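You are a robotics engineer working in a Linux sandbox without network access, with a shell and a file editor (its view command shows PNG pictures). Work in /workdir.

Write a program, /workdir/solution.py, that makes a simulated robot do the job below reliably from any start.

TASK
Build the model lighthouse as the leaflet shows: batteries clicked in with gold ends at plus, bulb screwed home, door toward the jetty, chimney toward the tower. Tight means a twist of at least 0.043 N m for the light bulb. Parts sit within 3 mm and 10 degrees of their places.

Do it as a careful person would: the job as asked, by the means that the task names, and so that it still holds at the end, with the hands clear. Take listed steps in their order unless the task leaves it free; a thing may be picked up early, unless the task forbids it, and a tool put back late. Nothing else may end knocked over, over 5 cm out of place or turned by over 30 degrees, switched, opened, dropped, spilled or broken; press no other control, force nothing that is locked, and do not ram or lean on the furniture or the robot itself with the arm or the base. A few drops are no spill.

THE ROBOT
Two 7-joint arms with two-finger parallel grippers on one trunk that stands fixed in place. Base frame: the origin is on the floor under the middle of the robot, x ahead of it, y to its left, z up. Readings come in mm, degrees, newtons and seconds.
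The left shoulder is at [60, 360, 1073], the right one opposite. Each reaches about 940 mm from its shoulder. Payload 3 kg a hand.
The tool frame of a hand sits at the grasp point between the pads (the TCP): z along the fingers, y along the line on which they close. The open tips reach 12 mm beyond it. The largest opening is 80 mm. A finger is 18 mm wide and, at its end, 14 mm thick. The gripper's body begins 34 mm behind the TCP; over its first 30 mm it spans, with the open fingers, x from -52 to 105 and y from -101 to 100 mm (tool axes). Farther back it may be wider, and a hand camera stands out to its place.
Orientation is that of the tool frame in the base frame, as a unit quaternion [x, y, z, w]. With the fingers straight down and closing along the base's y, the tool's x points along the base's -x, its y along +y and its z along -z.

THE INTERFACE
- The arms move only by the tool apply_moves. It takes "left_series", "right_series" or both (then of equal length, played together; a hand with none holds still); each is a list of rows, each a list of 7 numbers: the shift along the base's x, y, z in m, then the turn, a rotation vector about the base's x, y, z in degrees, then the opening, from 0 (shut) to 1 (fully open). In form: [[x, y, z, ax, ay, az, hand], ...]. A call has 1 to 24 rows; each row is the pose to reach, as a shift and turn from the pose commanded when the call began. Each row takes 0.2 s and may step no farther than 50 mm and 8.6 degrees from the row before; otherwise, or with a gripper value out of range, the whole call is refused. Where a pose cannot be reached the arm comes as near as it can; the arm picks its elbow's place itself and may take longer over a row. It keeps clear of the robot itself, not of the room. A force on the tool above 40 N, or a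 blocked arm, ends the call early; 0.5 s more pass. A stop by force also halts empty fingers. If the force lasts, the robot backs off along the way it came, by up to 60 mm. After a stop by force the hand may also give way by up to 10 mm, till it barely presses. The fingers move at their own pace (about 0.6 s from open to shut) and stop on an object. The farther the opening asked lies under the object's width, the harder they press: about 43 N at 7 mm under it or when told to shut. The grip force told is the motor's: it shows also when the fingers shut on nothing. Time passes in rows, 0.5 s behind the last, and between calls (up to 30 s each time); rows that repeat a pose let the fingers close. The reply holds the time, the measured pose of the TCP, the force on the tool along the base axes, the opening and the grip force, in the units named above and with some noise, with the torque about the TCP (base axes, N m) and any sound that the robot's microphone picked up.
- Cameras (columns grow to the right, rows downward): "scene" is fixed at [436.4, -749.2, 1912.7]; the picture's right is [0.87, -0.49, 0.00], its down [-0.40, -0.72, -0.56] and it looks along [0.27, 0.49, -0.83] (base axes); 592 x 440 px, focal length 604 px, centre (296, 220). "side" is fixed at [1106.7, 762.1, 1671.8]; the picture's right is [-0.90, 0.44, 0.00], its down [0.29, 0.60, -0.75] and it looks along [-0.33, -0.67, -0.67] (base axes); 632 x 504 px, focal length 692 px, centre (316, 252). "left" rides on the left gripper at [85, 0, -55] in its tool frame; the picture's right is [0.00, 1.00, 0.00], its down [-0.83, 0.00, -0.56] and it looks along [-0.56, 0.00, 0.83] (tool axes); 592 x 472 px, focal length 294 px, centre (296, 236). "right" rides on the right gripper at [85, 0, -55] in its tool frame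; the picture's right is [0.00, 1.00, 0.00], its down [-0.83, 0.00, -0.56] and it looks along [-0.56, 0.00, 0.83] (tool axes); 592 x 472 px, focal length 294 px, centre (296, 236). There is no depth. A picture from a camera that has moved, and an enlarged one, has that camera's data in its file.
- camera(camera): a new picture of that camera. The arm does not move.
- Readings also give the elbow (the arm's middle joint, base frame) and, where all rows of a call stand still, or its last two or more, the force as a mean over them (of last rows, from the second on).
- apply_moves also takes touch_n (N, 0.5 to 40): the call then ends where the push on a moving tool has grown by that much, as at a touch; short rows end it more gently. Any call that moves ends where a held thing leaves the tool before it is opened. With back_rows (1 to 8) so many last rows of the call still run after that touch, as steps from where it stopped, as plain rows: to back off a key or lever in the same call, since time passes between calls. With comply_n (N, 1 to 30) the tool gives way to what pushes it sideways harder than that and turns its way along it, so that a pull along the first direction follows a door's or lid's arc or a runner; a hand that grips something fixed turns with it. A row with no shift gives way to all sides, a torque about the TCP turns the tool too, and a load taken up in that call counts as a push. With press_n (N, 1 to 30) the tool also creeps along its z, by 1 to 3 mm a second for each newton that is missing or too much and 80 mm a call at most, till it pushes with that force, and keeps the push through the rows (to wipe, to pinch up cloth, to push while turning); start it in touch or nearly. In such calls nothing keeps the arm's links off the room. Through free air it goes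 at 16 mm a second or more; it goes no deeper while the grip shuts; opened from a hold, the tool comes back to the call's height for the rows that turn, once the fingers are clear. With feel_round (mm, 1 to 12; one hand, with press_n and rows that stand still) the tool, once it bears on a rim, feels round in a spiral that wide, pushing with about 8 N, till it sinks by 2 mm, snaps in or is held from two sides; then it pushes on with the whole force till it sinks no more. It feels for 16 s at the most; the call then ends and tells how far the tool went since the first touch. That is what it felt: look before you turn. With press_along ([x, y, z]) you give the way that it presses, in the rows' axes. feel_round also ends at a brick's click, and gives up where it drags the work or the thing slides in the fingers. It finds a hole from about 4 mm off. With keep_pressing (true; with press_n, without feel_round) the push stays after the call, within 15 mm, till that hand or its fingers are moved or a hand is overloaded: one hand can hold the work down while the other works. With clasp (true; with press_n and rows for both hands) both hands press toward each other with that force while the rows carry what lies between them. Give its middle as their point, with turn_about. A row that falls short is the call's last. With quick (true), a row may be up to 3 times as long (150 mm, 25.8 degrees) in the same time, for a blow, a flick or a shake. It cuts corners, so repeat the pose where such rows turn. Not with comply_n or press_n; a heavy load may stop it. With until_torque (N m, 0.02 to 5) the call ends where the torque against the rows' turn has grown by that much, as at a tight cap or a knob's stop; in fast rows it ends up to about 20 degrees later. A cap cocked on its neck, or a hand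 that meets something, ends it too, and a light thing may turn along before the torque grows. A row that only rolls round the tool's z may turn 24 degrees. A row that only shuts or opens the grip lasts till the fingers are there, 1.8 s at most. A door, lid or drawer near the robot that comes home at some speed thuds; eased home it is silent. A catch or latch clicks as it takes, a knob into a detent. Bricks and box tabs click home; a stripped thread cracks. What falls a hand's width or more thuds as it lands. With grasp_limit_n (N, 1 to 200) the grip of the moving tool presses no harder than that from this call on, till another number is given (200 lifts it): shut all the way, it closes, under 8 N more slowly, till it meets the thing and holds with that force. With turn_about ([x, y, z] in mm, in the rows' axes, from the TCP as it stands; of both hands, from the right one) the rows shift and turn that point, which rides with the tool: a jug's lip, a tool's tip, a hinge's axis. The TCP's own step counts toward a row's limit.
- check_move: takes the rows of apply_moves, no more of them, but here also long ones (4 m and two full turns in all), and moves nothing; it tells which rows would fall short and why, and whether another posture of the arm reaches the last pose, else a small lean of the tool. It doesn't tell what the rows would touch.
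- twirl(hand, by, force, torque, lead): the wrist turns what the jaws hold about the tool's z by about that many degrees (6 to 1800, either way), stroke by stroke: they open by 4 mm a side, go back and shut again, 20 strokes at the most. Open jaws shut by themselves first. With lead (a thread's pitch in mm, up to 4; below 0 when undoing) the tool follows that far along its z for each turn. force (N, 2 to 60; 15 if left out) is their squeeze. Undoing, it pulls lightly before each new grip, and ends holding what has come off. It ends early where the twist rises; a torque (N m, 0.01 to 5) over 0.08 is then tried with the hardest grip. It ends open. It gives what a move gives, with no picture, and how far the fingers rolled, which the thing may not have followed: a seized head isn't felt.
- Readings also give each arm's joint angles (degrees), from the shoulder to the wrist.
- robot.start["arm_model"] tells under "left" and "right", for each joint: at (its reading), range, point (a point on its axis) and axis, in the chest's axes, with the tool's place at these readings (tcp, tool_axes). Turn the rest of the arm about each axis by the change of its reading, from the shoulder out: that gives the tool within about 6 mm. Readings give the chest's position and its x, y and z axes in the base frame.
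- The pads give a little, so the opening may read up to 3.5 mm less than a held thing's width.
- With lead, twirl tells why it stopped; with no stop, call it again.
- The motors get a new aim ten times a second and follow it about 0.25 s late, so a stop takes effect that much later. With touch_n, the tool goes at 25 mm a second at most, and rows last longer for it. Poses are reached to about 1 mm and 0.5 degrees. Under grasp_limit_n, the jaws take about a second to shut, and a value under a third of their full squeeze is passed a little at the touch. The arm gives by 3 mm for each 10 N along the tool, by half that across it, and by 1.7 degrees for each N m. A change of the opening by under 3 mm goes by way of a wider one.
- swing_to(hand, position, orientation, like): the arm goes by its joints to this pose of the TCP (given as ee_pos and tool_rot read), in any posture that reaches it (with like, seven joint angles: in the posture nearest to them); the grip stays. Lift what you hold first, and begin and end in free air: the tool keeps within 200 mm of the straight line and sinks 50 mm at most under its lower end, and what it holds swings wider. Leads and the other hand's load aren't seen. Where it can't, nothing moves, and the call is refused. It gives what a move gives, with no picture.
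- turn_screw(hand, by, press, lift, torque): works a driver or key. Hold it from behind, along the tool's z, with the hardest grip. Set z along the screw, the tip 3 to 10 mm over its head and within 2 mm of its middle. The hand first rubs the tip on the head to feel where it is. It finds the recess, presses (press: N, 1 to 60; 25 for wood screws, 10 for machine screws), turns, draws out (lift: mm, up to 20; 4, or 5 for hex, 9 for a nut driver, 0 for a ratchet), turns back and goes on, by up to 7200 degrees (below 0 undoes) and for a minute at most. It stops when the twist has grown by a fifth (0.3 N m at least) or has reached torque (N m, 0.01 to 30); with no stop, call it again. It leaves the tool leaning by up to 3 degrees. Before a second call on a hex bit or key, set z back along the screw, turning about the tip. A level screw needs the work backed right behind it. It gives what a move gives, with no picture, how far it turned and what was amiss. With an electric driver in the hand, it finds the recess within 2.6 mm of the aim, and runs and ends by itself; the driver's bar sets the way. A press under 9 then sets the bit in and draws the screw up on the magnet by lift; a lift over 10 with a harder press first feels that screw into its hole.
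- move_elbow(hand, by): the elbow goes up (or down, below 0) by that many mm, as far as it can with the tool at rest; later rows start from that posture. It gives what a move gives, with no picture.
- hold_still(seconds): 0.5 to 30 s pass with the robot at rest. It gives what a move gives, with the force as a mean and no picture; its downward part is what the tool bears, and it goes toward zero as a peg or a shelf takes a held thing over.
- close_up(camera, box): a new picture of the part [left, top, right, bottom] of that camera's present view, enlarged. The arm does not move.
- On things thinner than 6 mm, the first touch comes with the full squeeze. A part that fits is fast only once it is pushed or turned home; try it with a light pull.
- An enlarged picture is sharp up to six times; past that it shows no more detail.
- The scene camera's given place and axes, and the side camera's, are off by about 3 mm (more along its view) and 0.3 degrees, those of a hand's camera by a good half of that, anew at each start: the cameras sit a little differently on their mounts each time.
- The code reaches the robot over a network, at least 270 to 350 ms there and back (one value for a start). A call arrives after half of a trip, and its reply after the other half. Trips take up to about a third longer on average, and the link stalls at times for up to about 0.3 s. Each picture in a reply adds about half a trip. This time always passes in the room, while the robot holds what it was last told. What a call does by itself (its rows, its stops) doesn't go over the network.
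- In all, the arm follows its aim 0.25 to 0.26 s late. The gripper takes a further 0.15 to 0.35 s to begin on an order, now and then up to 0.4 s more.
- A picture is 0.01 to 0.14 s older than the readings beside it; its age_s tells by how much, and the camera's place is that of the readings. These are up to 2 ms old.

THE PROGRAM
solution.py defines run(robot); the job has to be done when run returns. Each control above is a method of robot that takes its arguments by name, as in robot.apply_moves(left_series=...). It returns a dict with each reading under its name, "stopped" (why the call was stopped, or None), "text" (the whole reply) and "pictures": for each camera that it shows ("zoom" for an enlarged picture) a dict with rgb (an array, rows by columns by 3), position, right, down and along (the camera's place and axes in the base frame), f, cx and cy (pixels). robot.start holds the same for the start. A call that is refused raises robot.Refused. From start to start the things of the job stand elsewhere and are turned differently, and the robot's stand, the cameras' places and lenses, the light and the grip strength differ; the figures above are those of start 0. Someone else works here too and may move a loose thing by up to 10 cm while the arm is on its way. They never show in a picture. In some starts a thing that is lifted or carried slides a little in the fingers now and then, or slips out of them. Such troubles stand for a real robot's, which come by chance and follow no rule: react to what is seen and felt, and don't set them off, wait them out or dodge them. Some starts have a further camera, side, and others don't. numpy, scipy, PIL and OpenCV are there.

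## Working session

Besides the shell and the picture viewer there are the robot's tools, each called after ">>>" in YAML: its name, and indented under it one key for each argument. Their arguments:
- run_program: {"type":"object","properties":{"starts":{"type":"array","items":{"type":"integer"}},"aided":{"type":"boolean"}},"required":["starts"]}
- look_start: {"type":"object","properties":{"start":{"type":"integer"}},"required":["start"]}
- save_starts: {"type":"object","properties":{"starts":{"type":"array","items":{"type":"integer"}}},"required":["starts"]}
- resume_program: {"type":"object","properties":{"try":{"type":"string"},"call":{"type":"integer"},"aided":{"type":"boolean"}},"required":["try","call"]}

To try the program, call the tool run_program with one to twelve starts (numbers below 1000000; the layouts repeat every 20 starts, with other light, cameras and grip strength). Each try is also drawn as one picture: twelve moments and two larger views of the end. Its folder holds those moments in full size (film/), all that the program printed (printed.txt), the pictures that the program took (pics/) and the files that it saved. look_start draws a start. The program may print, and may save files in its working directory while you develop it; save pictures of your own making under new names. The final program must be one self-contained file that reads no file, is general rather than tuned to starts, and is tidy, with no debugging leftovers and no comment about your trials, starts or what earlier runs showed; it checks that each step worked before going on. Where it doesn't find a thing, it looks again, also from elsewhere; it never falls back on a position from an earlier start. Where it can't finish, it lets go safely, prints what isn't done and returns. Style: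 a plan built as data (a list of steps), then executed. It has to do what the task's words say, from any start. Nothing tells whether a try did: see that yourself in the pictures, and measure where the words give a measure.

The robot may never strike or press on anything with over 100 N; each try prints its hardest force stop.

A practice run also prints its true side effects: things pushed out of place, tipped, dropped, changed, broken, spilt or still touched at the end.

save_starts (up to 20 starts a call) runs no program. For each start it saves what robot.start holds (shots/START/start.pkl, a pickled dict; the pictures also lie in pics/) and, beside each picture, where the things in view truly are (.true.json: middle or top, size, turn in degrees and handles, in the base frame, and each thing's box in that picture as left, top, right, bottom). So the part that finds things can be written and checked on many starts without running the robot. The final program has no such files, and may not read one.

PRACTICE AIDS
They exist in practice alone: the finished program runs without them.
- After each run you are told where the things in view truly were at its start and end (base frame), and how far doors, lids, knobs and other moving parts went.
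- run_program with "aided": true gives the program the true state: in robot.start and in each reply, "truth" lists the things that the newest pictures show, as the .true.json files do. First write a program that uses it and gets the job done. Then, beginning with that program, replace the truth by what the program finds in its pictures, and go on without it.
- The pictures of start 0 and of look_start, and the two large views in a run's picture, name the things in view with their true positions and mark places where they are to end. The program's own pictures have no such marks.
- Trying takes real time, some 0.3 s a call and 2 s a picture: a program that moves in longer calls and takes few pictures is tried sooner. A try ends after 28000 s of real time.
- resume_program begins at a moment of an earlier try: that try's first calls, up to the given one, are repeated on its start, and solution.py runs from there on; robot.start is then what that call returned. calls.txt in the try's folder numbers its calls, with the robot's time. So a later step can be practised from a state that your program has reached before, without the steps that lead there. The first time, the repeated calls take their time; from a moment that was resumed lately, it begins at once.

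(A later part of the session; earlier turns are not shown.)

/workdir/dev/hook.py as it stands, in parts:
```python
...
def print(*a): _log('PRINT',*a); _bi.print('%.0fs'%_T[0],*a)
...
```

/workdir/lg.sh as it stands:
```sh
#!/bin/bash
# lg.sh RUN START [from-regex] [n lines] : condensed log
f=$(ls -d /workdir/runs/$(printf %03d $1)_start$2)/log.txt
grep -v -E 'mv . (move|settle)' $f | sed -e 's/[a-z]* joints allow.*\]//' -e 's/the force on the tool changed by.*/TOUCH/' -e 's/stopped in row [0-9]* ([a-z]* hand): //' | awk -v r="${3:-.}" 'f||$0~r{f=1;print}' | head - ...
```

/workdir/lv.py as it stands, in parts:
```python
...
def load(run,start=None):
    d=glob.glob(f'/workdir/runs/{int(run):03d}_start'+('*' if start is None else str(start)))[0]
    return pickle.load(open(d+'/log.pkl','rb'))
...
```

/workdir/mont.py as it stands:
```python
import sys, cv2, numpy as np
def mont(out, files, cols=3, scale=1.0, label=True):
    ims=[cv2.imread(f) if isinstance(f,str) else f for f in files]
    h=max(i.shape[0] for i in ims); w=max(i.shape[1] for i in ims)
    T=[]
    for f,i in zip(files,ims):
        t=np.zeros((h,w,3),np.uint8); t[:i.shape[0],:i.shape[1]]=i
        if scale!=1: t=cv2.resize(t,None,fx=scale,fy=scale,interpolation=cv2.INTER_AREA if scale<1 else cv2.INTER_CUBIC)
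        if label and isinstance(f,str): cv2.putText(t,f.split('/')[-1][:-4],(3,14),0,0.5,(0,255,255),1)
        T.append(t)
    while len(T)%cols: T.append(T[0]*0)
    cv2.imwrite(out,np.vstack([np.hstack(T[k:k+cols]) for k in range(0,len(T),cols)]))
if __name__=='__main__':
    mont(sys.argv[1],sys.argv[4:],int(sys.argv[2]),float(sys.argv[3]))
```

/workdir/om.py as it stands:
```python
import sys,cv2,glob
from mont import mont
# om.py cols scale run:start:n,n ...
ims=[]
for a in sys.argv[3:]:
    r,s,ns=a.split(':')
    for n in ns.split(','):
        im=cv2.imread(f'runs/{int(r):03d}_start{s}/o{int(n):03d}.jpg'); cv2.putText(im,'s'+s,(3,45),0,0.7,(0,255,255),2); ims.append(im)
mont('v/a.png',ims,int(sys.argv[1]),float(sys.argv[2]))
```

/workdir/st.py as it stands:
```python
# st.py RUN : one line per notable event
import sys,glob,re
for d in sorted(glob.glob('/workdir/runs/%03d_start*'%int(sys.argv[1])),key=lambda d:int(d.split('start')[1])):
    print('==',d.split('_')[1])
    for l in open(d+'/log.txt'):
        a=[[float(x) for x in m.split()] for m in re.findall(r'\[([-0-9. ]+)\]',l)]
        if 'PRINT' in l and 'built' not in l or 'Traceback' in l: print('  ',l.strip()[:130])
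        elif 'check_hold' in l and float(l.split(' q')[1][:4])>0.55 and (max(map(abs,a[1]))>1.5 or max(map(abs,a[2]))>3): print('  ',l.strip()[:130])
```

View /workdir/v/a.png

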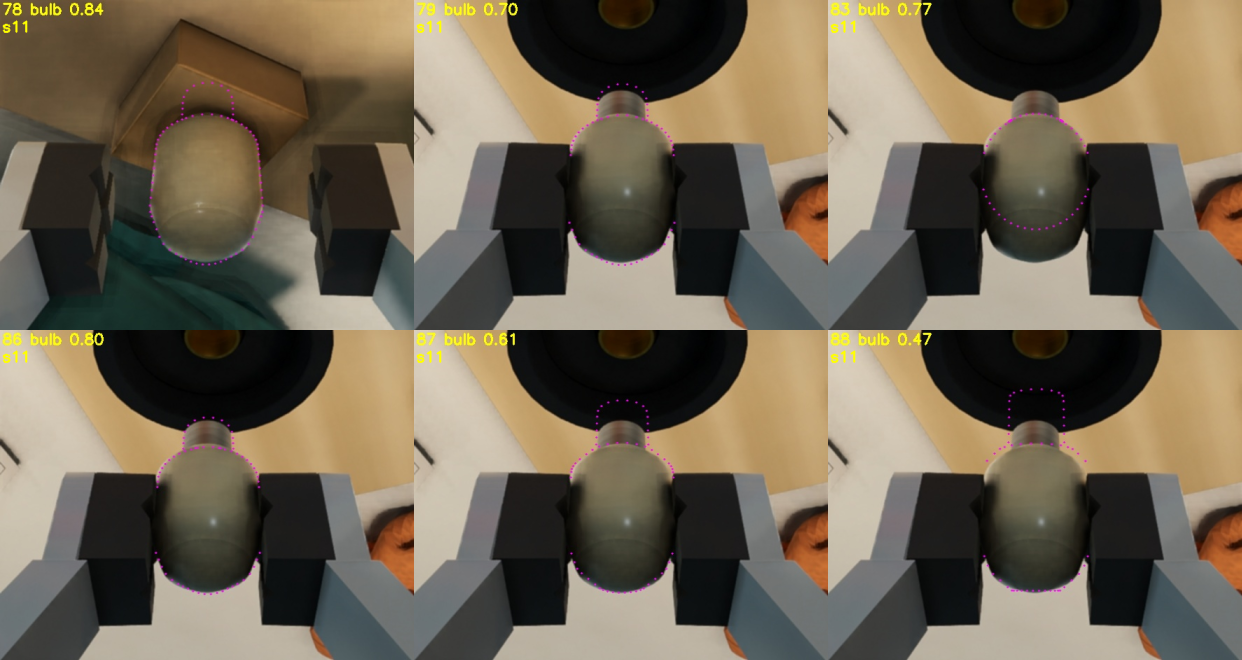

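```bash
cd /workdir && ./lg.sh 22 18 'PRINT' 300 | grep -v -E 'TRUE (cottage|chim|jetty|.*drum|lantern|gall|light|model)' | head -22; grep -B3 PRINT runs/022_start18/log.txt | head -4 | cut -c1-170; for s in 17 19 10; do grep -B2 -m1 PRINT runs/022_start$s/log.txt | cut -c1-130| head -2; done;  grep -B3 'PRINT gallery' runs/022_start10/log.txt | cut -c1-130| head -3
```

```text
189/89 PRINT battery, attempt 1: the right arm stopped: the held thing left the tool; the commanded pose is now the measured one
191/90     mv r holds<free_hands<build<run [707.8  33.7 850.6  90.1  -0.1 -15. ] F [-0.6, -0.1, 0.0] w 0.1
193/91     mv r set_opening<free_hands<build [707.8  33.7 850.7  90.1  -0.1 -15. ] F [0.3, 0.1, 0.3] w 7.9
195/92     mv r lift<free_hands [707.6  33.9 880.5  90.1  -0.1 -15. ] F [-0.4, -1.1, 0.6] w 7.9
199/94   TRUE battery [698.0, 88.0, 755.0] -95.0 11
199/94   LOC 28 find_again battery q0.34 c0.16 [ 747.8 -162.2  778.2] d [-0.   0.1  0.4] [-0.  0. -0.] 0.3s
199/94   LOC 29 find_again battery q0.58 c0.16 [ 744.8 -163.2  777.4] d [-3.  -1.1 -0.4] [ 1.6  0.1 -0.2] 0.2s
211/100     mv r click_in<try_step [ 748.2 -163.4  796.6   90.    -0.2   -0. ] F [-0.2, 1.3, 0.1] w 0.0
213/101     mv r lift<click_in [ 748.3 -163.2  842.1   90.    -0.2   -0. ] F [0.5, -1.1, -0.4] w 0.0
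213/102   LOC 30 try_step battery q0.34 c0.16 [ 747.8 -162.2  775.4] d [-0.   0.1  0.6] [ 0.1 -0.  -0.1] 0.2s
213/102   LOC 31 try_step battery q0.59 c0.16 [ 744.7 -161.6  776. ] d [-3.2  0.5  1.2] [ 1.2  0.  -0.2] 0.2s
213/102 PRINT battery, attempt 2: it doesn't sit right in its seat
216/103     mv r set_opening<free_hands<build [ 748.3 -163.2  842.    89.5   -0.1    0.1] F [0.2, -0.7, -0.7] w 6.1
218/104     mv r lift<free_hands [ 747.9 -162.5  872.2   89.5   -0.1    0.1] F [0.1, 0.4, 0.6] w 6.1
225/107     mv r click_in<try_step [ 748.6 -161.4  795.7   90.    -0.2   -0. ] F [0.4, -0.2, -0.5] w 0.0
227/108     mv r lift<click_in [ 748.2 -161.3  841.4   90.    -0.2   -0. ] F [-0.1, 0.3, -1.4] w 0.0
227/109   LOC 32 try_step battery q0.26 c0.16 [ 747.8 -162.2  775.1] d [-0.   0.1  0.3] [ 0.  -0.  -0.1] 0.2s
227/109   LOC 33 try_step battery q0.56 c0.16 [ 744.6 -161.6  776. ] d [-3.2  0.6  1.2] [ 1.1  0.1 -0.2] 0.2s
227/109 PRINT battery, attempt 3: it doesn't sit right in its seat
229/110     mv r set_opening<free_hands<build [ 748.2 -161.3  841.3   90.    -0.2   -0. ] F [1.0, 0.0, -0.7] w 6.1
231/111     mv r lift<free_hands [ 748.7 -161.7  871.8   90.    -0.2   -0. ] F [-0.4, 0.0, 0.2] w 6.1
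240/115     mv r click_in<try_step [ 746.9 -162.2  797.1   90.     0.     0. ] F [0.2, -0.2, -0.5] w 0.1
185/87     mv r set_opening<grip<_c [689.9 129.1 767.4  90.   -0.2 -14.9] F [-0.3, 0.0, -0.2] w 12.7
187/88     mv r lift<insert [690.  129.  787.5  90.   -0.2 -14.9] F [-0.3, -0.9, -0.5] w 12.7
189/89     mv r move<travel [708.8  32.3 854.9  90.   -0.3 -15.1] F [-1.4, -0.7, 2.3] w 0.1 stopped in row 7 (right hand): the held thing left the tool; the commanded pos
189/89 PRINT battery, attempt 1: the right arm stopped: stopped in row 7 (right hand): the held thing left the tool; the commanded pose is now the measured one
185/85     mv r lift<insert [690.1 128.4 785.8  90.    0.  -15.3] F [0.7, -0.2, 0.4] w 13.2
191/86     mv r move<travel [ 745.8 -163.7  836.8   89.7    0.   -15.1] F [0.5, -0.6, 0.1] w 0.0 stopped in row 21 (right hand): t
195/89     mv r lift<insert [690.7 129.1 788.5  90.3   0.4 -15.2] F [0.6, 0.6, 0.3] w 12.9
198/90     mv r move<travel [726.1 -45.7 970.8  90.2   0.3 -14.8] F [0.6, -0.1, 0.4] w 0.0 heard: thud stopped in row 13 (right ha
144/64     mv r lift<insert [691.4  40.2 786.1  89.8   0.    0. ] F [-0.3, 0.0, 0.0] w 12.8
146/65     mv r move<travel [706.    3.3 926.4  89.8  -0.6  -0.2] F [-0.2, 0.5, 1.4] w 0.0 stopped in row 7 (right hand): the held
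818/387     mv l set_opening<grip<_c [ 785.6  126.7  766.5 -130.3   -0.1   22.3] F [-0.7, 0.1, 0.9] w 53.3
820/388     mv l lift<insert [ 785.5  126.7  786.3 -130.3   -0.1   22.3] F [0.2, -0.3, -0.7] w 53.3
822/389     mv l move<travel [ 776.4   55.9  897.3 -152.3   -0.1   22.1] F [0.7, 0.8, 0.2] w 29.7 stopped in row 8 (left hand): th
```

```bash
cd /workdir && python3 st.py 22 | grep -v -E 'Not done|Stopped|cottage, att|bulb, att' | cut -c1-125; ./lg.sh 22 10 'PRINT' 300 | grep -v -E 'TRUE (cottage|chim|jetty|.*drum|lantern|gall|light|model)' | grep -v identify | sed -n '1,200p' | grep -E 'click|PLAN batt|try_step batt|TRUE batt' | head -24
```

```text
== start8
   464/225 PRINT middling drum, attempt 1: it isn't where it should be
== start9
   607/301 PRINT gallery, attempt 1: the fingers met something on their way down
== start10
   146/65 PRINT battery, attempt 1: the right arm stopped: stopped in row 7 (right hand): the held thing left the tool; the c
   519/253 PRINT wide drum, attempt 1: it has shifted
   530/256 PRINT wide drum, attempt 2: it isn't where it should be
   822/389 PRINT gallery, attempt 1: the left arm stopped: stopped in row 8 (left hand): the held thing left the tool; the co
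== start11
   828/419   LOC 116 check_hold bulb q0.73 c0.56 [761.5 -67.4 934.7] d [ 1.1 -0.   2. ] [-0.   0.6 -0. ] 0.2s
== start13
   582/278   LOC 66 check_hold narrowest drum q0.78 c1.00 [759.2 -68.5 932. ] d [-0.5 -0.  -1.5] [-0.2 -3.2 -0. ] 0.2s
== start15
   379/184   LOC 51 check_hold widest drum q0.99 c1.00 [761.5 -68.1 928.4] d [-1.8 -0.  -3.4] [ 0.3 -0.7  0. ] 0.3s
== start16
== start17
   191/86 PRINT battery, attempt 1: the right arm stopped: stopped in row 21 (right hand): the held thing left the tool; the 
   233/109   LOC 34 check_hold jetty q0.95 c1.00 [ 690.6 -155.8  795.8] d [-0.2  0.  -2.9] [ 0.1  3.  -0.1] 0.2s
== start18
   189/89 PRINT battery, attempt 1: the right arm stopped: stopped in row 7 (right hand): the held thing left the tool; the c
   213/102 PRINT battery, attempt 2: it doesn't sit right in its seat
   227/109 PRINT battery, attempt 3: it doesn't sit right in its seat
   242/117 PRINT battery, attempt 4: it doesn't sit right in its seat
== start19
   198/90 PRINT battery, attempt 1: the right arm stopped: stopped in row 13 (right hand): the held thing left the tool; the 
   220/101 PRINT battery, attempt 2: it doesn't sit right in its seat
   235/109 PRINT battery, attempt 3: it doesn't sit right in its seat
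   249/116 PRINT battery, attempt 4: it doesn't sit right in its seat
152/68 PLAN battery right 14.2 cost 6.2 rise 5.4 [689.1 127.5 767.7  89.7   0.  -15. ] [ 771.9 -163.8  794.5   90.2    0.   -15. ]
156/70   TRUE battery [690.0, 38.0, 756.0] -90.0 15
175/80   TRUE battery [771.0, -164.0, 824.0] -90.0 1
185/86     mv r set_opening<let_go<click_in [ 771.5 -163.6  799.9   90.1   -0.5  -14.6] F [0.4, -0.7, -0.2] w 20.8
188/88   TRUE battery [772.0, -163.0, 788.0] -90.0 1
188/88   LOC 27 click_in battery q0.97 c1.00 [ 771.6 -162.1  780.6] d [-0.2  0.1  2. ] [-0.1 -0.  -0. ] 0.2s
200/95     mv r click_in<try_step [ 772.9 -161.9  802.4   90.1   -0.1   -0.1] F [0.0, -1.5, 4.5] w 0.0 heard: snap
203/96     mv r lift<click_in [ 771.5 -162.4  844.1   90.1   -0.    -0.2] F [-0.5, -0.6, 0.7] w 0.0
203/97   TRUE battery [772.0, -163.0, 783.0] -90.0 4
203/97   LOC 28 try_step battery q0.97 c0.70 [ 772.2 -162.4  775.9] d [ 0.3 -0.2  0.3] [ 0.5  0.  -0.1] 0.2s
239/116 PLAN battery right 14.2 cost 6.6 rise 11.7 [689.   38.2 765.8  89.9   0.    0. ] [ 747.9 -162.3  792.6   90.2    0.    -0. ]
277/132   TRUE battery [748.0, -163.0, 826.0] -90.0 20
284/136     mv r set_opening<let_go<click_in [ 747.6 -162.7  803.3   91.     0.2   -0.2] F [-0.2, -0.7, -0.5] w 21.3
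286/138   TRUE battery [748.0, -163.0, 787.0] -89.0 20
286/138   LOC 51 click_in battery q0.96 c0.70 [ 747.7 -162.3  779.6] d [-0.2  0.1  1. ] [-0.1  0.   0.4] 0.3s
292/140     mv r click_in<try_step [ 749.  -162.5  802.6   90.1   -0.3    0.2] F [0.3, 0.3, 5.5] w 0.0
294/141     mv r lift<click_in [ 746.9 -162.6  842.8   90.1   -0.2    0.2] F [0.6, -0.5, 0.6] w 0.0
294/142   TRUE battery [748.0, -163.0, 784.0] -89.0 20
294/142   LOC 52 try_step battery q0.96 c0.70 [ 748.  -162.3  776.1] d [ 0.1 -0.1  0.6] [0.3 0.  0.7] 0.2s
678/325   TRUE battery [772.0, -162.0, 783.0] -90.0 4
678/325   TRUE battery [748.0, -162.0, 784.0] -89.0 20
```

```bash
cd /workdir && for d in runs/015_* runs/016_start14 runs/022_*; do echo -n "${d#runs/} isl $(grep CAL $d/log.txt | tail -1 | sed 's/.*left \[[ 0-9.]* *-[0-9.]* *\([0-9.]*\) *\].*/\1/') : "; grep -E 'mv r click_in<|try_step battery' $d/log.txt | head -4 | python3 -c "
import sys,re
for l in sys.stdin:
    a=[[float(x) for x in m.replace(',',' ').split()] for m in re.findall(r'\[([-0-9., ]+)\]',l)]
    if 'LOC' in l: print('dz',a[1][2],end=' | ')
    else: print(a[0][2],'F',a[1][2],'snap' if 'snap' in l else '-','T' if 'changed' in l else '',end=' ')
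print()"; done; grep -h 'click_in<' runs/022_start10/log.txt | grep -v -E 'settle|lift|set_op' | cut -c60-260; python3 om.py 3 0.7 22:18:28,29,24 22:10:51,52 22:19:29
```

```text
015_start2 isl 747.5 : 801.2 F 6.3 snap  801.1 F 1.0 snap T 
015_start3 isl 748.1 : 800.9 F 6.0 snap  802.4 F 5.6 snap  
015_start4 isl 747.7 : 801.3 F 5.2 snap  801.4 F 5.5 snap  
015_start5 isl 747.9 : 801.3 F 6.1 snap  800.8 F 5.8 snap  
015_start6 isl 747.7 : 801.3 F 7.0 snap  803.7 F -0.5 snap T 801.0 F 6.6 -  
015_start7 isl 747.7 : 801.4 F 0.9 snap T 800.9 F 6.1 snap  
016_start14 isl 748.6 : 801.9 F 5.0 snap  dz 0.6 | 801.1 F 5.9 snap  dz -0.1 | 
022_start10 isl 748.4 : 802.4 F 4.5 snap  dz 0.3 | 802.6 F 5.5 -  dz 0.6 | 
022_start11 isl 747.6 : 801.0 F 0.7 snap T dz -0.2 | 800.9 F 6.4 snap  dz -0.2 | 
022_start13 isl 747.8 : 803.8 F 0.8 snap T 801.8 F 4.5 -  dz 1.0 | 800.8 F 5.2 snap  
022_start15 isl 748. : 801.2 F 4.0 snap  dz -0.7 | 801.1 F 5.5 snap  dz -0.6 | 
022_start16 isl 748.2 : 801.7 F 5.9 snap  dz 0.2 | 801.0 F 0.6 snap T dz -0.3 | 
022_start17 isl 747.9 : 801.3 F 5.0 snap  dz 0.2 | 801.1 F 5.9 snap  dz -0.0 | 
022_start18 isl 747.6 : 800.9 F 6.6 snap  dz -0.4 | 796.6 F 0.1 -  dz 0.6 | 
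022_start19 isl 747.9 : 804.3 F 0.5 - T 801.2 F 5.1 snap  dz -0.0 | 796.4 F 1.1 -  
022_start8 isl 747.9 : 801.5 F 3.9 snap  dz 0.4 | 800.7 F 7.6 snap  dz 0.2 | 
022_start9 isl 747.5 : 801.3 F 5.7 snap  dz 0.2 | 804.5 F -0.3 - T 801.4 F 5.5 snap  
0.1   -0.1   -0.1] F [0.0, -1.5, 4.5] w 0.0 heard: snap
90.1   -0.3    0.2] F [0.3, 0.3, 5.5] w 0.0
```

View /workdir/v/a.png

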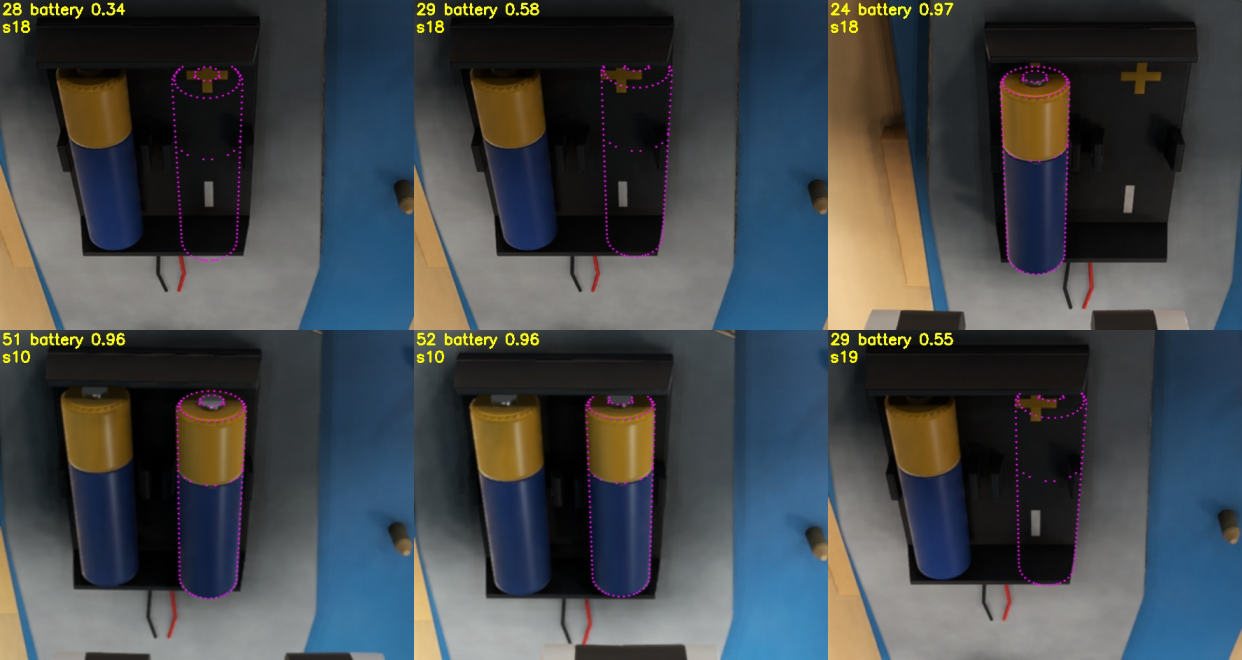

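```bash
cd /workdir && grep -E 'LOC.*(grip|check_hold) battery' runs/022_start10/log.txt | cut -c1-60 | head -8; python3 om.py 3 0.7 22:10:22,23,24,25,26,49
```

```text
127/54   LOC 22 grip battery q0.89 c1.00 [690.3  40.  748.8]
139/62   LOC 23 grip battery q0.92 c1.00 [690.1  39.9 748.8]
156/70   LOC 24 grip battery q0.91 c1.00 [690.3 130.2 748.8]
165/76   LOC 25 grip battery q0.85 c0.40 [690.4 131.5 748.8]
175/80   LOC 26 check_hold battery q0.91 c0.79 [ 771.2 -163.
256/120   LOC 48 grip battery q0.92 c1.00 [690.4  38.7 748.8
267/128   LOC 49 grip battery q0.96 c1.00 [690.5  38.5 748.8
277/132   LOC 50 check_hold battery q0.86 c1.00 [ 748.1 -162
```

View /workdir/v/a.png

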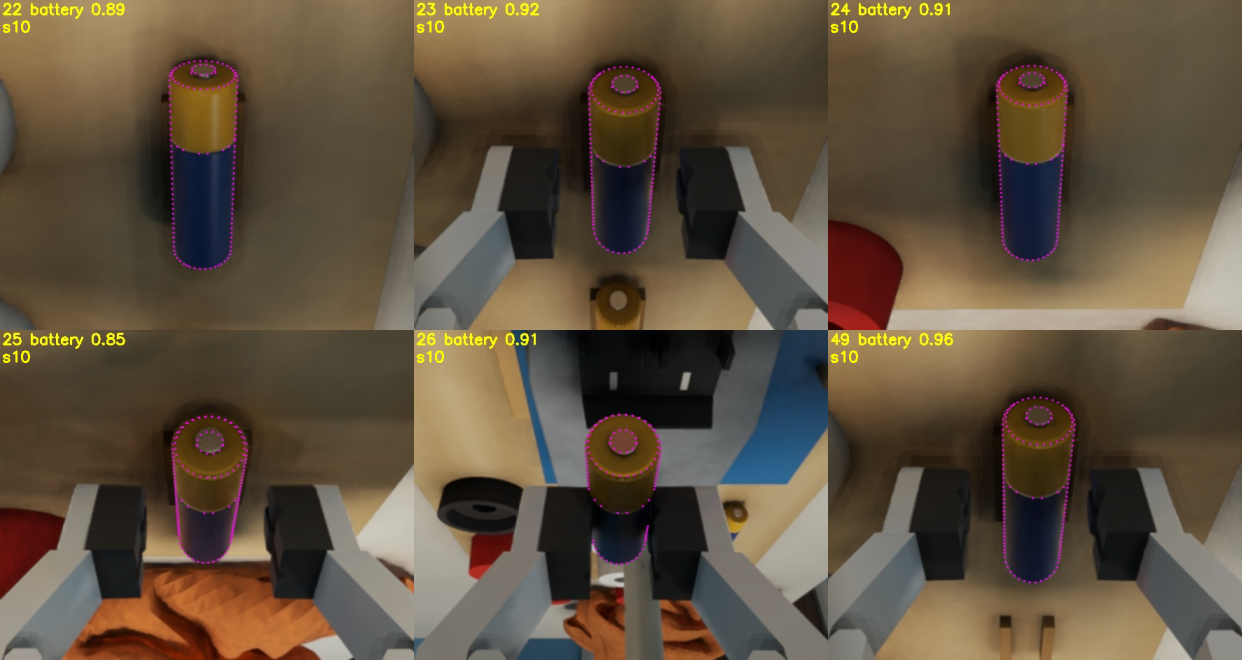

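```bash
cd /workdir && python3 - <<'E'
import glob,re
for d in sorted(glob.glob('runs/015_*')+glob.glob('runs/016_*')+glob.glob('runs/022_*')):
    L=open(d+'/log.txt').read().split('\n'); out=[]
    for i,l in enumerate(L):
        if 'PLAN battery' in l:
            seg=[]
            for m in L[i+1:]:
                if 'PLAN' in m: break
                seg.append(m)
            sh=[m for m in seg if re.search(r'mv r \w*(set_opening|shut|squeeze)\w*<(grip|pick|take)',m)]
            if not sh: continue
            a=[float(x) for x in re.findall(r'\[([-0-9. ]+)\]',sh[-1])[0].split()]
            w=sh[-1].split(' w ')[1][:4]
            lost=any('left the tool' in m for m in seg)
            out.append('z%.1f t%3.0f w%s %s'%(a[2],a[5],w,'LOST' if lost else '    '))
    print(d[5:].ljust(12),' | '.join(out))
E
```

```text
015_start2   z766.5 t  0 w13.1      | z767.3 t-15 w13.1     
015_start3   z766.8 t -0 w13.0      | z767.9 t-15 w12.8     
015_start4   z765.7 t -0 w13.0      | z768.3 t-15 w12.7     
015_start5   z765.6 t  0 w12.7      | z767.3 t-15 w13.0     
015_start6   z765.8 t -0 w13.3      | z766.9 t-15 w13.3     
015_start7   z765.5 t  0 w12.9      | z766.7 t-15 w12.8 LOST | z766.7 t-15 w13.3     
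016_start13  z765.9 t -0 w13.0      | z766.9 t-15 w13.2     
016_start14  z766.5 t -0 w13.1      | z768.9 t-15 w12.6     
022_start10  z766.5 t  0 w12.8 LOST | z768.5 t-15 w13.1      | z765.2 t -0 w13.1     
022_start11  z764.9 t  0 w13.3      | z767.0 t-15 w12.9     
022_start13  z766.1 t  0 w12.9      | z768.3 t-15 w13.0     
022_start15  z765.2 t -0 w13.1      | z767.0 t-15 w12.9     
022_start16  z765.2 t  0 w13.3      | z767.7 t-15 w13.0     
022_start17  z765.6 t -0 w13.2      | z766.7 t-15 w13.2 LOST
022_start18  z765.0 t -0 w12.8      | z767.4 t-15 w12.7 LOST
022_start19  z766.1 t  0 w13.1      | z767.5 t-15 w12.9 LOST
022_start8   z765.7 t  0 w12.8      | z766.2 t-15 w13.3     
022_start9   z765.9 t  0 w13.0      | z767.1 t-15 w13.2     
```

```bash
cd /workdir && python3 - <<'E'
import glob,re
import numpy as np
for d in sorted(glob.glob('runs/016_*14')+glob.glob('runs/022_*')):
    out=[]; first=False
    for l in open(d+'/log.txt'):
        if 'PLAN' in l: first=True
        if 'LOC' in l and 'check_hold' in l and first:
            first=False
            a=[[float(x) for x in m.split()] for m in re.findall(r'\[([-0-9. ]+)\]',l)]
            out.append('%s %.1f/%.0f'%(l.split()[4][:3],a[1][2],a[2][1]))
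    print(d[14:].ljust(3),' '.join(out))
E
```

```text
14  bat 0.4/-0 bat 0.4/-0 jet -0.1/0 cot 0.0/0 roo -0.3/0 chi -0.2/0 wid -0.0/-0 wid -5.4/2 mid -0.2/-0 nar 0.3/0 nar 0.0/-0 gal -0.1/-0 bul -0.3/-0 lan -0.1/0 dom -0.2/-0
10  bat 0.4/-0 bat 0.3/-0 jet -0.5/0 cot -0.1/-0 roo 0.2/0 chi -0.8/0 wid 0.1/-0 wid -0.4/-0 mid -0.1/-0 nar 0.3/0 nar 0.3/0 gal -0.0/0 bul -0.5/-0 lan -0.2/0 dom -0.3/-0
11  bat 0.6/-0 bat 0.6/-0 jet 0.4/2 cot -0.3/0 roo -0.6/0 chi -0.3/0 wid 0.5/-0 wid 0.1/-0 mid 0.4/-0 nar 0.5/-0 nar 0.1/-0 gal 0.3/0 bul 0.0/-0 bul -0.2/-0 bul -0.3/-0 bul -0.1/0
13  bat 0.8/-0 bat 0.9/-0 jet 0.4/0 cot 0.5/0 roo 0.3/0 chi 0.2/0 wid -0.1/-0 wid 0.1/0 mid 0.2/0 nar 0.2/-0 nar -1.5/-3 gal 0.1/0 bul 0.0/-0 lan -3.1/2 dom 0.5/0
15  bat -0.2/-0 bat -0.1/-0 jet -0.9/0 cot -1.0/0 roo 0.1/0 chi -0.7/-0 wid -3.4/-1 wid 0.4/-0 mid 0.4/-0 nar 0.3/-0 nar 0.2/-0 gal 0.2/-0 bul -0.4/-0 lan -0.8/0 dom -0.7/0
16  bat 0.3/0 bat 0.1/-0 jet -0.6/0
17  bat 0.5/-0 jet -2.9/3
18  bat -0.8/-0
19  bat -0.0/0
8   bat 0.6/-0 bat 0.4/-0 jet -0.2/0 cot 0.4/-0 roo -0.3/0 chi -0.1/0 wid -0.2/0 wid -0.0/0 mid -0.3/-0 nar 0.3/-0 nar -0.1/-0 gal -0.1/0 bul -0.3/-0 lan 0.3/0 dom 0.2/-0
9   bat 1.0/-1 bat 0.9/-0 jet 0.4/0 cot 0.7/0 roo 0.3/0 chi 0.3/0 wid 0.4/-0 wid 0.0/-0 mid 0.3/-0 nar 0.3/0 nar 0.4/-0 gal 0.0/0 bul 0.0/-0 lan 0.7/0 dom 0.7/-0
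```

```bash
cd /workdir && python3 - <<'E'
import glob,re
import numpy as np
for d in sorted(glob.glob('runs/016_*14')+glob.glob('runs/022_*')):
    out=[]
    for l in open(d+'/log.txt'):
        a=[[float(x) for x in m.replace(',',' ').split()] for m in re.findall(r'\[([-0-9., ]+)\]',l)] if 'allow' not in l else []
        if 'PLAN' in l: n=l.split()[2][:3]; P=a; rise=float(l.split('rise ')[1].split()[0])
        if re.search(r'mv . insert<',l) and a and a[0][2]-P[1][2]-rise<20: out.append('%s %.1f%s'%(n,a[0][2]-P[1][2]-rise,'T' if 'changed' in l else ''))
    if len(out)>5: print(d[14:].ljust(3),' '.join(out[:16]))
E
sed -n '/PLAN bulb/,/PLAN lantern/p' runs/022_start8/log.txt | grep -v -E 'settle|move' | tail -9 | cut -c1-260
```

```text
14  bat 0.2 bat 0.7 jet -0.1T cot -0.4 roo -0.6 chi -1.4 wid 5.2 wid 0.3 wid 7.2 wid 5.1 mid 3.2 mid 0.5 nar 1.6 nar -1.0 nar 0.6 gal 0.9
10  bat 0.1 bat -1.0 jet -0.2 cot 0.4 roo -0.5 chi 0.8 wid 2.7 wid -0.0 wid 0.0 wid -0.2 mid 2.9 mid 0.2 nar 2.2 nar 0.2 nar 0.0 gal 1.1
11  bat -0.4 bat -0.5 jet -0.8 cot 0.2 roo -0.2 chi -0.7 wid 5.1 wid -0.3 wid 3.2 wid 1.3 mid 2.1 mid 0.3 nar 0.8 nar -0.8 nar -0.2 gal -0.6
13  bat 0.1 bat 0.0 jet 2.9T cot -0.5T roo 1.0 chi -0.9 wid 5.6 wid 0.8 wid 2.0 wid -0.3 mid 3.3 mid 1.2 nar 1.9 nar 0.0 nar 1.9 gal -0.7
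15  bat -0.1 bat -0.5 jet 0.7 cot 1.5 roo -1.6 chi 0.2 wid 7.8 wid 3.0 wid 1.5 wid -1.6 mid 2.6 mid -0.1 nar 1.7 nar -0.5 nar 0.5 gal 0.6
8   bat -0.3 bat -1.3 jet -0.4 cot -0.3T roo 1.0 chi -0.1 wid 5.7 wid 1.2 wid 2.7 wid 0.8 mid 2.6 mid 0.4 nar 1.1 nar -0.9 nar -1.0 gal -0.3
9   bat 0.4 bat -0.5 jet 0.6T cot -0.5T roo -0.9 chi -0.3 wid 3.9 wid -1.2 wid 3.4 wid 1.1 mid 1.1 mid -1.5 nar 2.2 nar -0.4 nar 0.6 gal -0.9
834/361   TRUE cottage [759.0, -162.0, 788.0] -91.0 0
834/361   TRUE jetty [690.0, -155.0, 763.0] -90.0 0
834/361   TRUE widest tower drum [759.0, -68.0, 784.0] -80.0 0
834/361   TRUE wide tower drum [759.0, -68.0, 808.0] -80.0 0
834/361   TRUE narrow tower drum [760.0, -67.0, 856.0] -170.0 0
834/361   TRUE narrowest tower drum [760.0, -68.0, 880.0] 160.0 0
834/361   TRUE light bulb [760.0, -68.0, 909.0] 42.0 0
834/361   LOC 99 try_step bulb q1.00 c0.75 [760.  -68.3 893.7] d [-0. -0.  0.] [-0. -0.  0.] 0.2s
834/361 PLAN lantern right 38 cost 2.3 rise 0.0 [ 838.9 -390.1  776.   -10.    -0.    -8. ] [759.7 -69.  927.3  70.   -0.   -8. ]
```

```bash
cd /workdir && for s in 8 9 10 13 15; do sed -n '/PLAN bulb/,/PLAN lantern/p' runs/022_start$s/log.txt | grep -E 'PLAN bulb|insert<|twirl' | grep -v -E 'lift|settle' | sed -e 's/PLAN.*\] \[/place [/' -e 's/^[0-9/]* *//' -e 's/mv r //' | cut -c1-125; done | head -16; grep -h -m2 'twirl' runs/022_start8/log.txt | cut -c80-330; python3 - <<'E'
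import pickle
s=pickle.load(open('/workdir/shots/0/start.pkl','rb')); print([k for k in s if not k.startswith(('left','right'))])
E
grep -h -o 'heard: [a-z, ]*' runs/022*/log.txt | sort | uniq -c
```

```text
place [760.  -68.2 920.7  70.   -0.   -0. ]
insert<bring [760.  -68.7 925.9  69.8  -0.2   0.1] F [-0.1, 0.0, 0.7] w 16.8 stopped in row 5 (right hand): the force on the 
twirl<<genexpr><screw_in<try_step [760.2 -67.3 921.4 -91.9  -0.5  -0.2] F [-0.6, 0.4, 0.3] w 28.1 fingers rolled: 1060.0 stro
twirl<<genexpr><screw_in<try_step [759.8 -67.2 921.5  72.9   0.3   0.2] F [-0.5, 0.6, 0.3] w 28.1 fingers rolled: 2.0 strokes
place [760.3 -68.6 920.3  69.9  -0.   -0. ]
insert<bring [760.7 -68.2 925.2  70.    0.3   0.2] F [-0.8, -0.3, -0.4] w 17.1 stopped in row 6 (right hand): the force on th
twirl<<genexpr><screw_in<try_step [760.  -68.  920.5 -82.    0.6   0.4] F [0.4, 0.5, 0.3] w 28.1 fingers rolled: 1050.0 strok
twirl<<genexpr><screw_in<try_step [760.3 -68.2 920.5  73.   -0.3  -0.4] F [-0.2, 0.1, 0.1] w 28.1 fingers rolled: 12.0 stroke
place [759.6 -68.3 921.2  70.2   0.    0. ]
insert<bring [759.3 -68.6 925.4  70.5   0.    0.3] F [0.1, 0.0, -0.1] w 17.0 stopped in row 6 (right hand): the force on the 
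twirl<<genexpr><screw_in<try_step [760.3 -68.1 919.8 -81.5  -0.5  -0.6] F [-0.3, 0.5, 0.1] w 28.0 fingers rolled: 1050.0 stro
twirl<<genexpr><screw_in<try_step [760.7 -67.7 919.5  76.8   0.4   0.9] F [0.2, -0.5, -1.3] w 28.0 fingers rolled: 12.0 strok
place [759.6 -68.4 920.6  70.1   0.    0. ]
insert<bring [759.7 -68.8 924.9  70.2   0.6   0.6] F [0.4, 0.1, 0.7] w 17.2 stopped in row 7 (right hand): the force on the t
twirl<<genexpr><screw_in<try_step [760.6 -68.4 919.8 -91.5  -1.1   0.1] F [-0.2, 0.1, -0.5] w 27.8 fingers rolled: 1060.0 str
twirl<<genexpr><screw_in<try_step [760.5 -69.4 919.8  72.1   0.7  -0.2] F [0.5, -0.2, -0.4] w 27.8 fingers rolled: 2.0 stroke
.5  -0.2] F [-0.6, 0.4, 0.3] w 28.1 fingers rolled: 1060.0 strokes: 7
.3   0.2] F [-0.5, 0.6, 0.3] w 28.1 fingers rolled: 2.0 strokes: 2 stopped: the twist at the wrist rose to the torque asked for
['stopped', 'text', 'time_s', 'chest position', 'chest axes', 'pictures', 'arm_model']
     14 heard: snap
      3 heard: snap stopped in row 
      1 heard: thud stopped in row 
```

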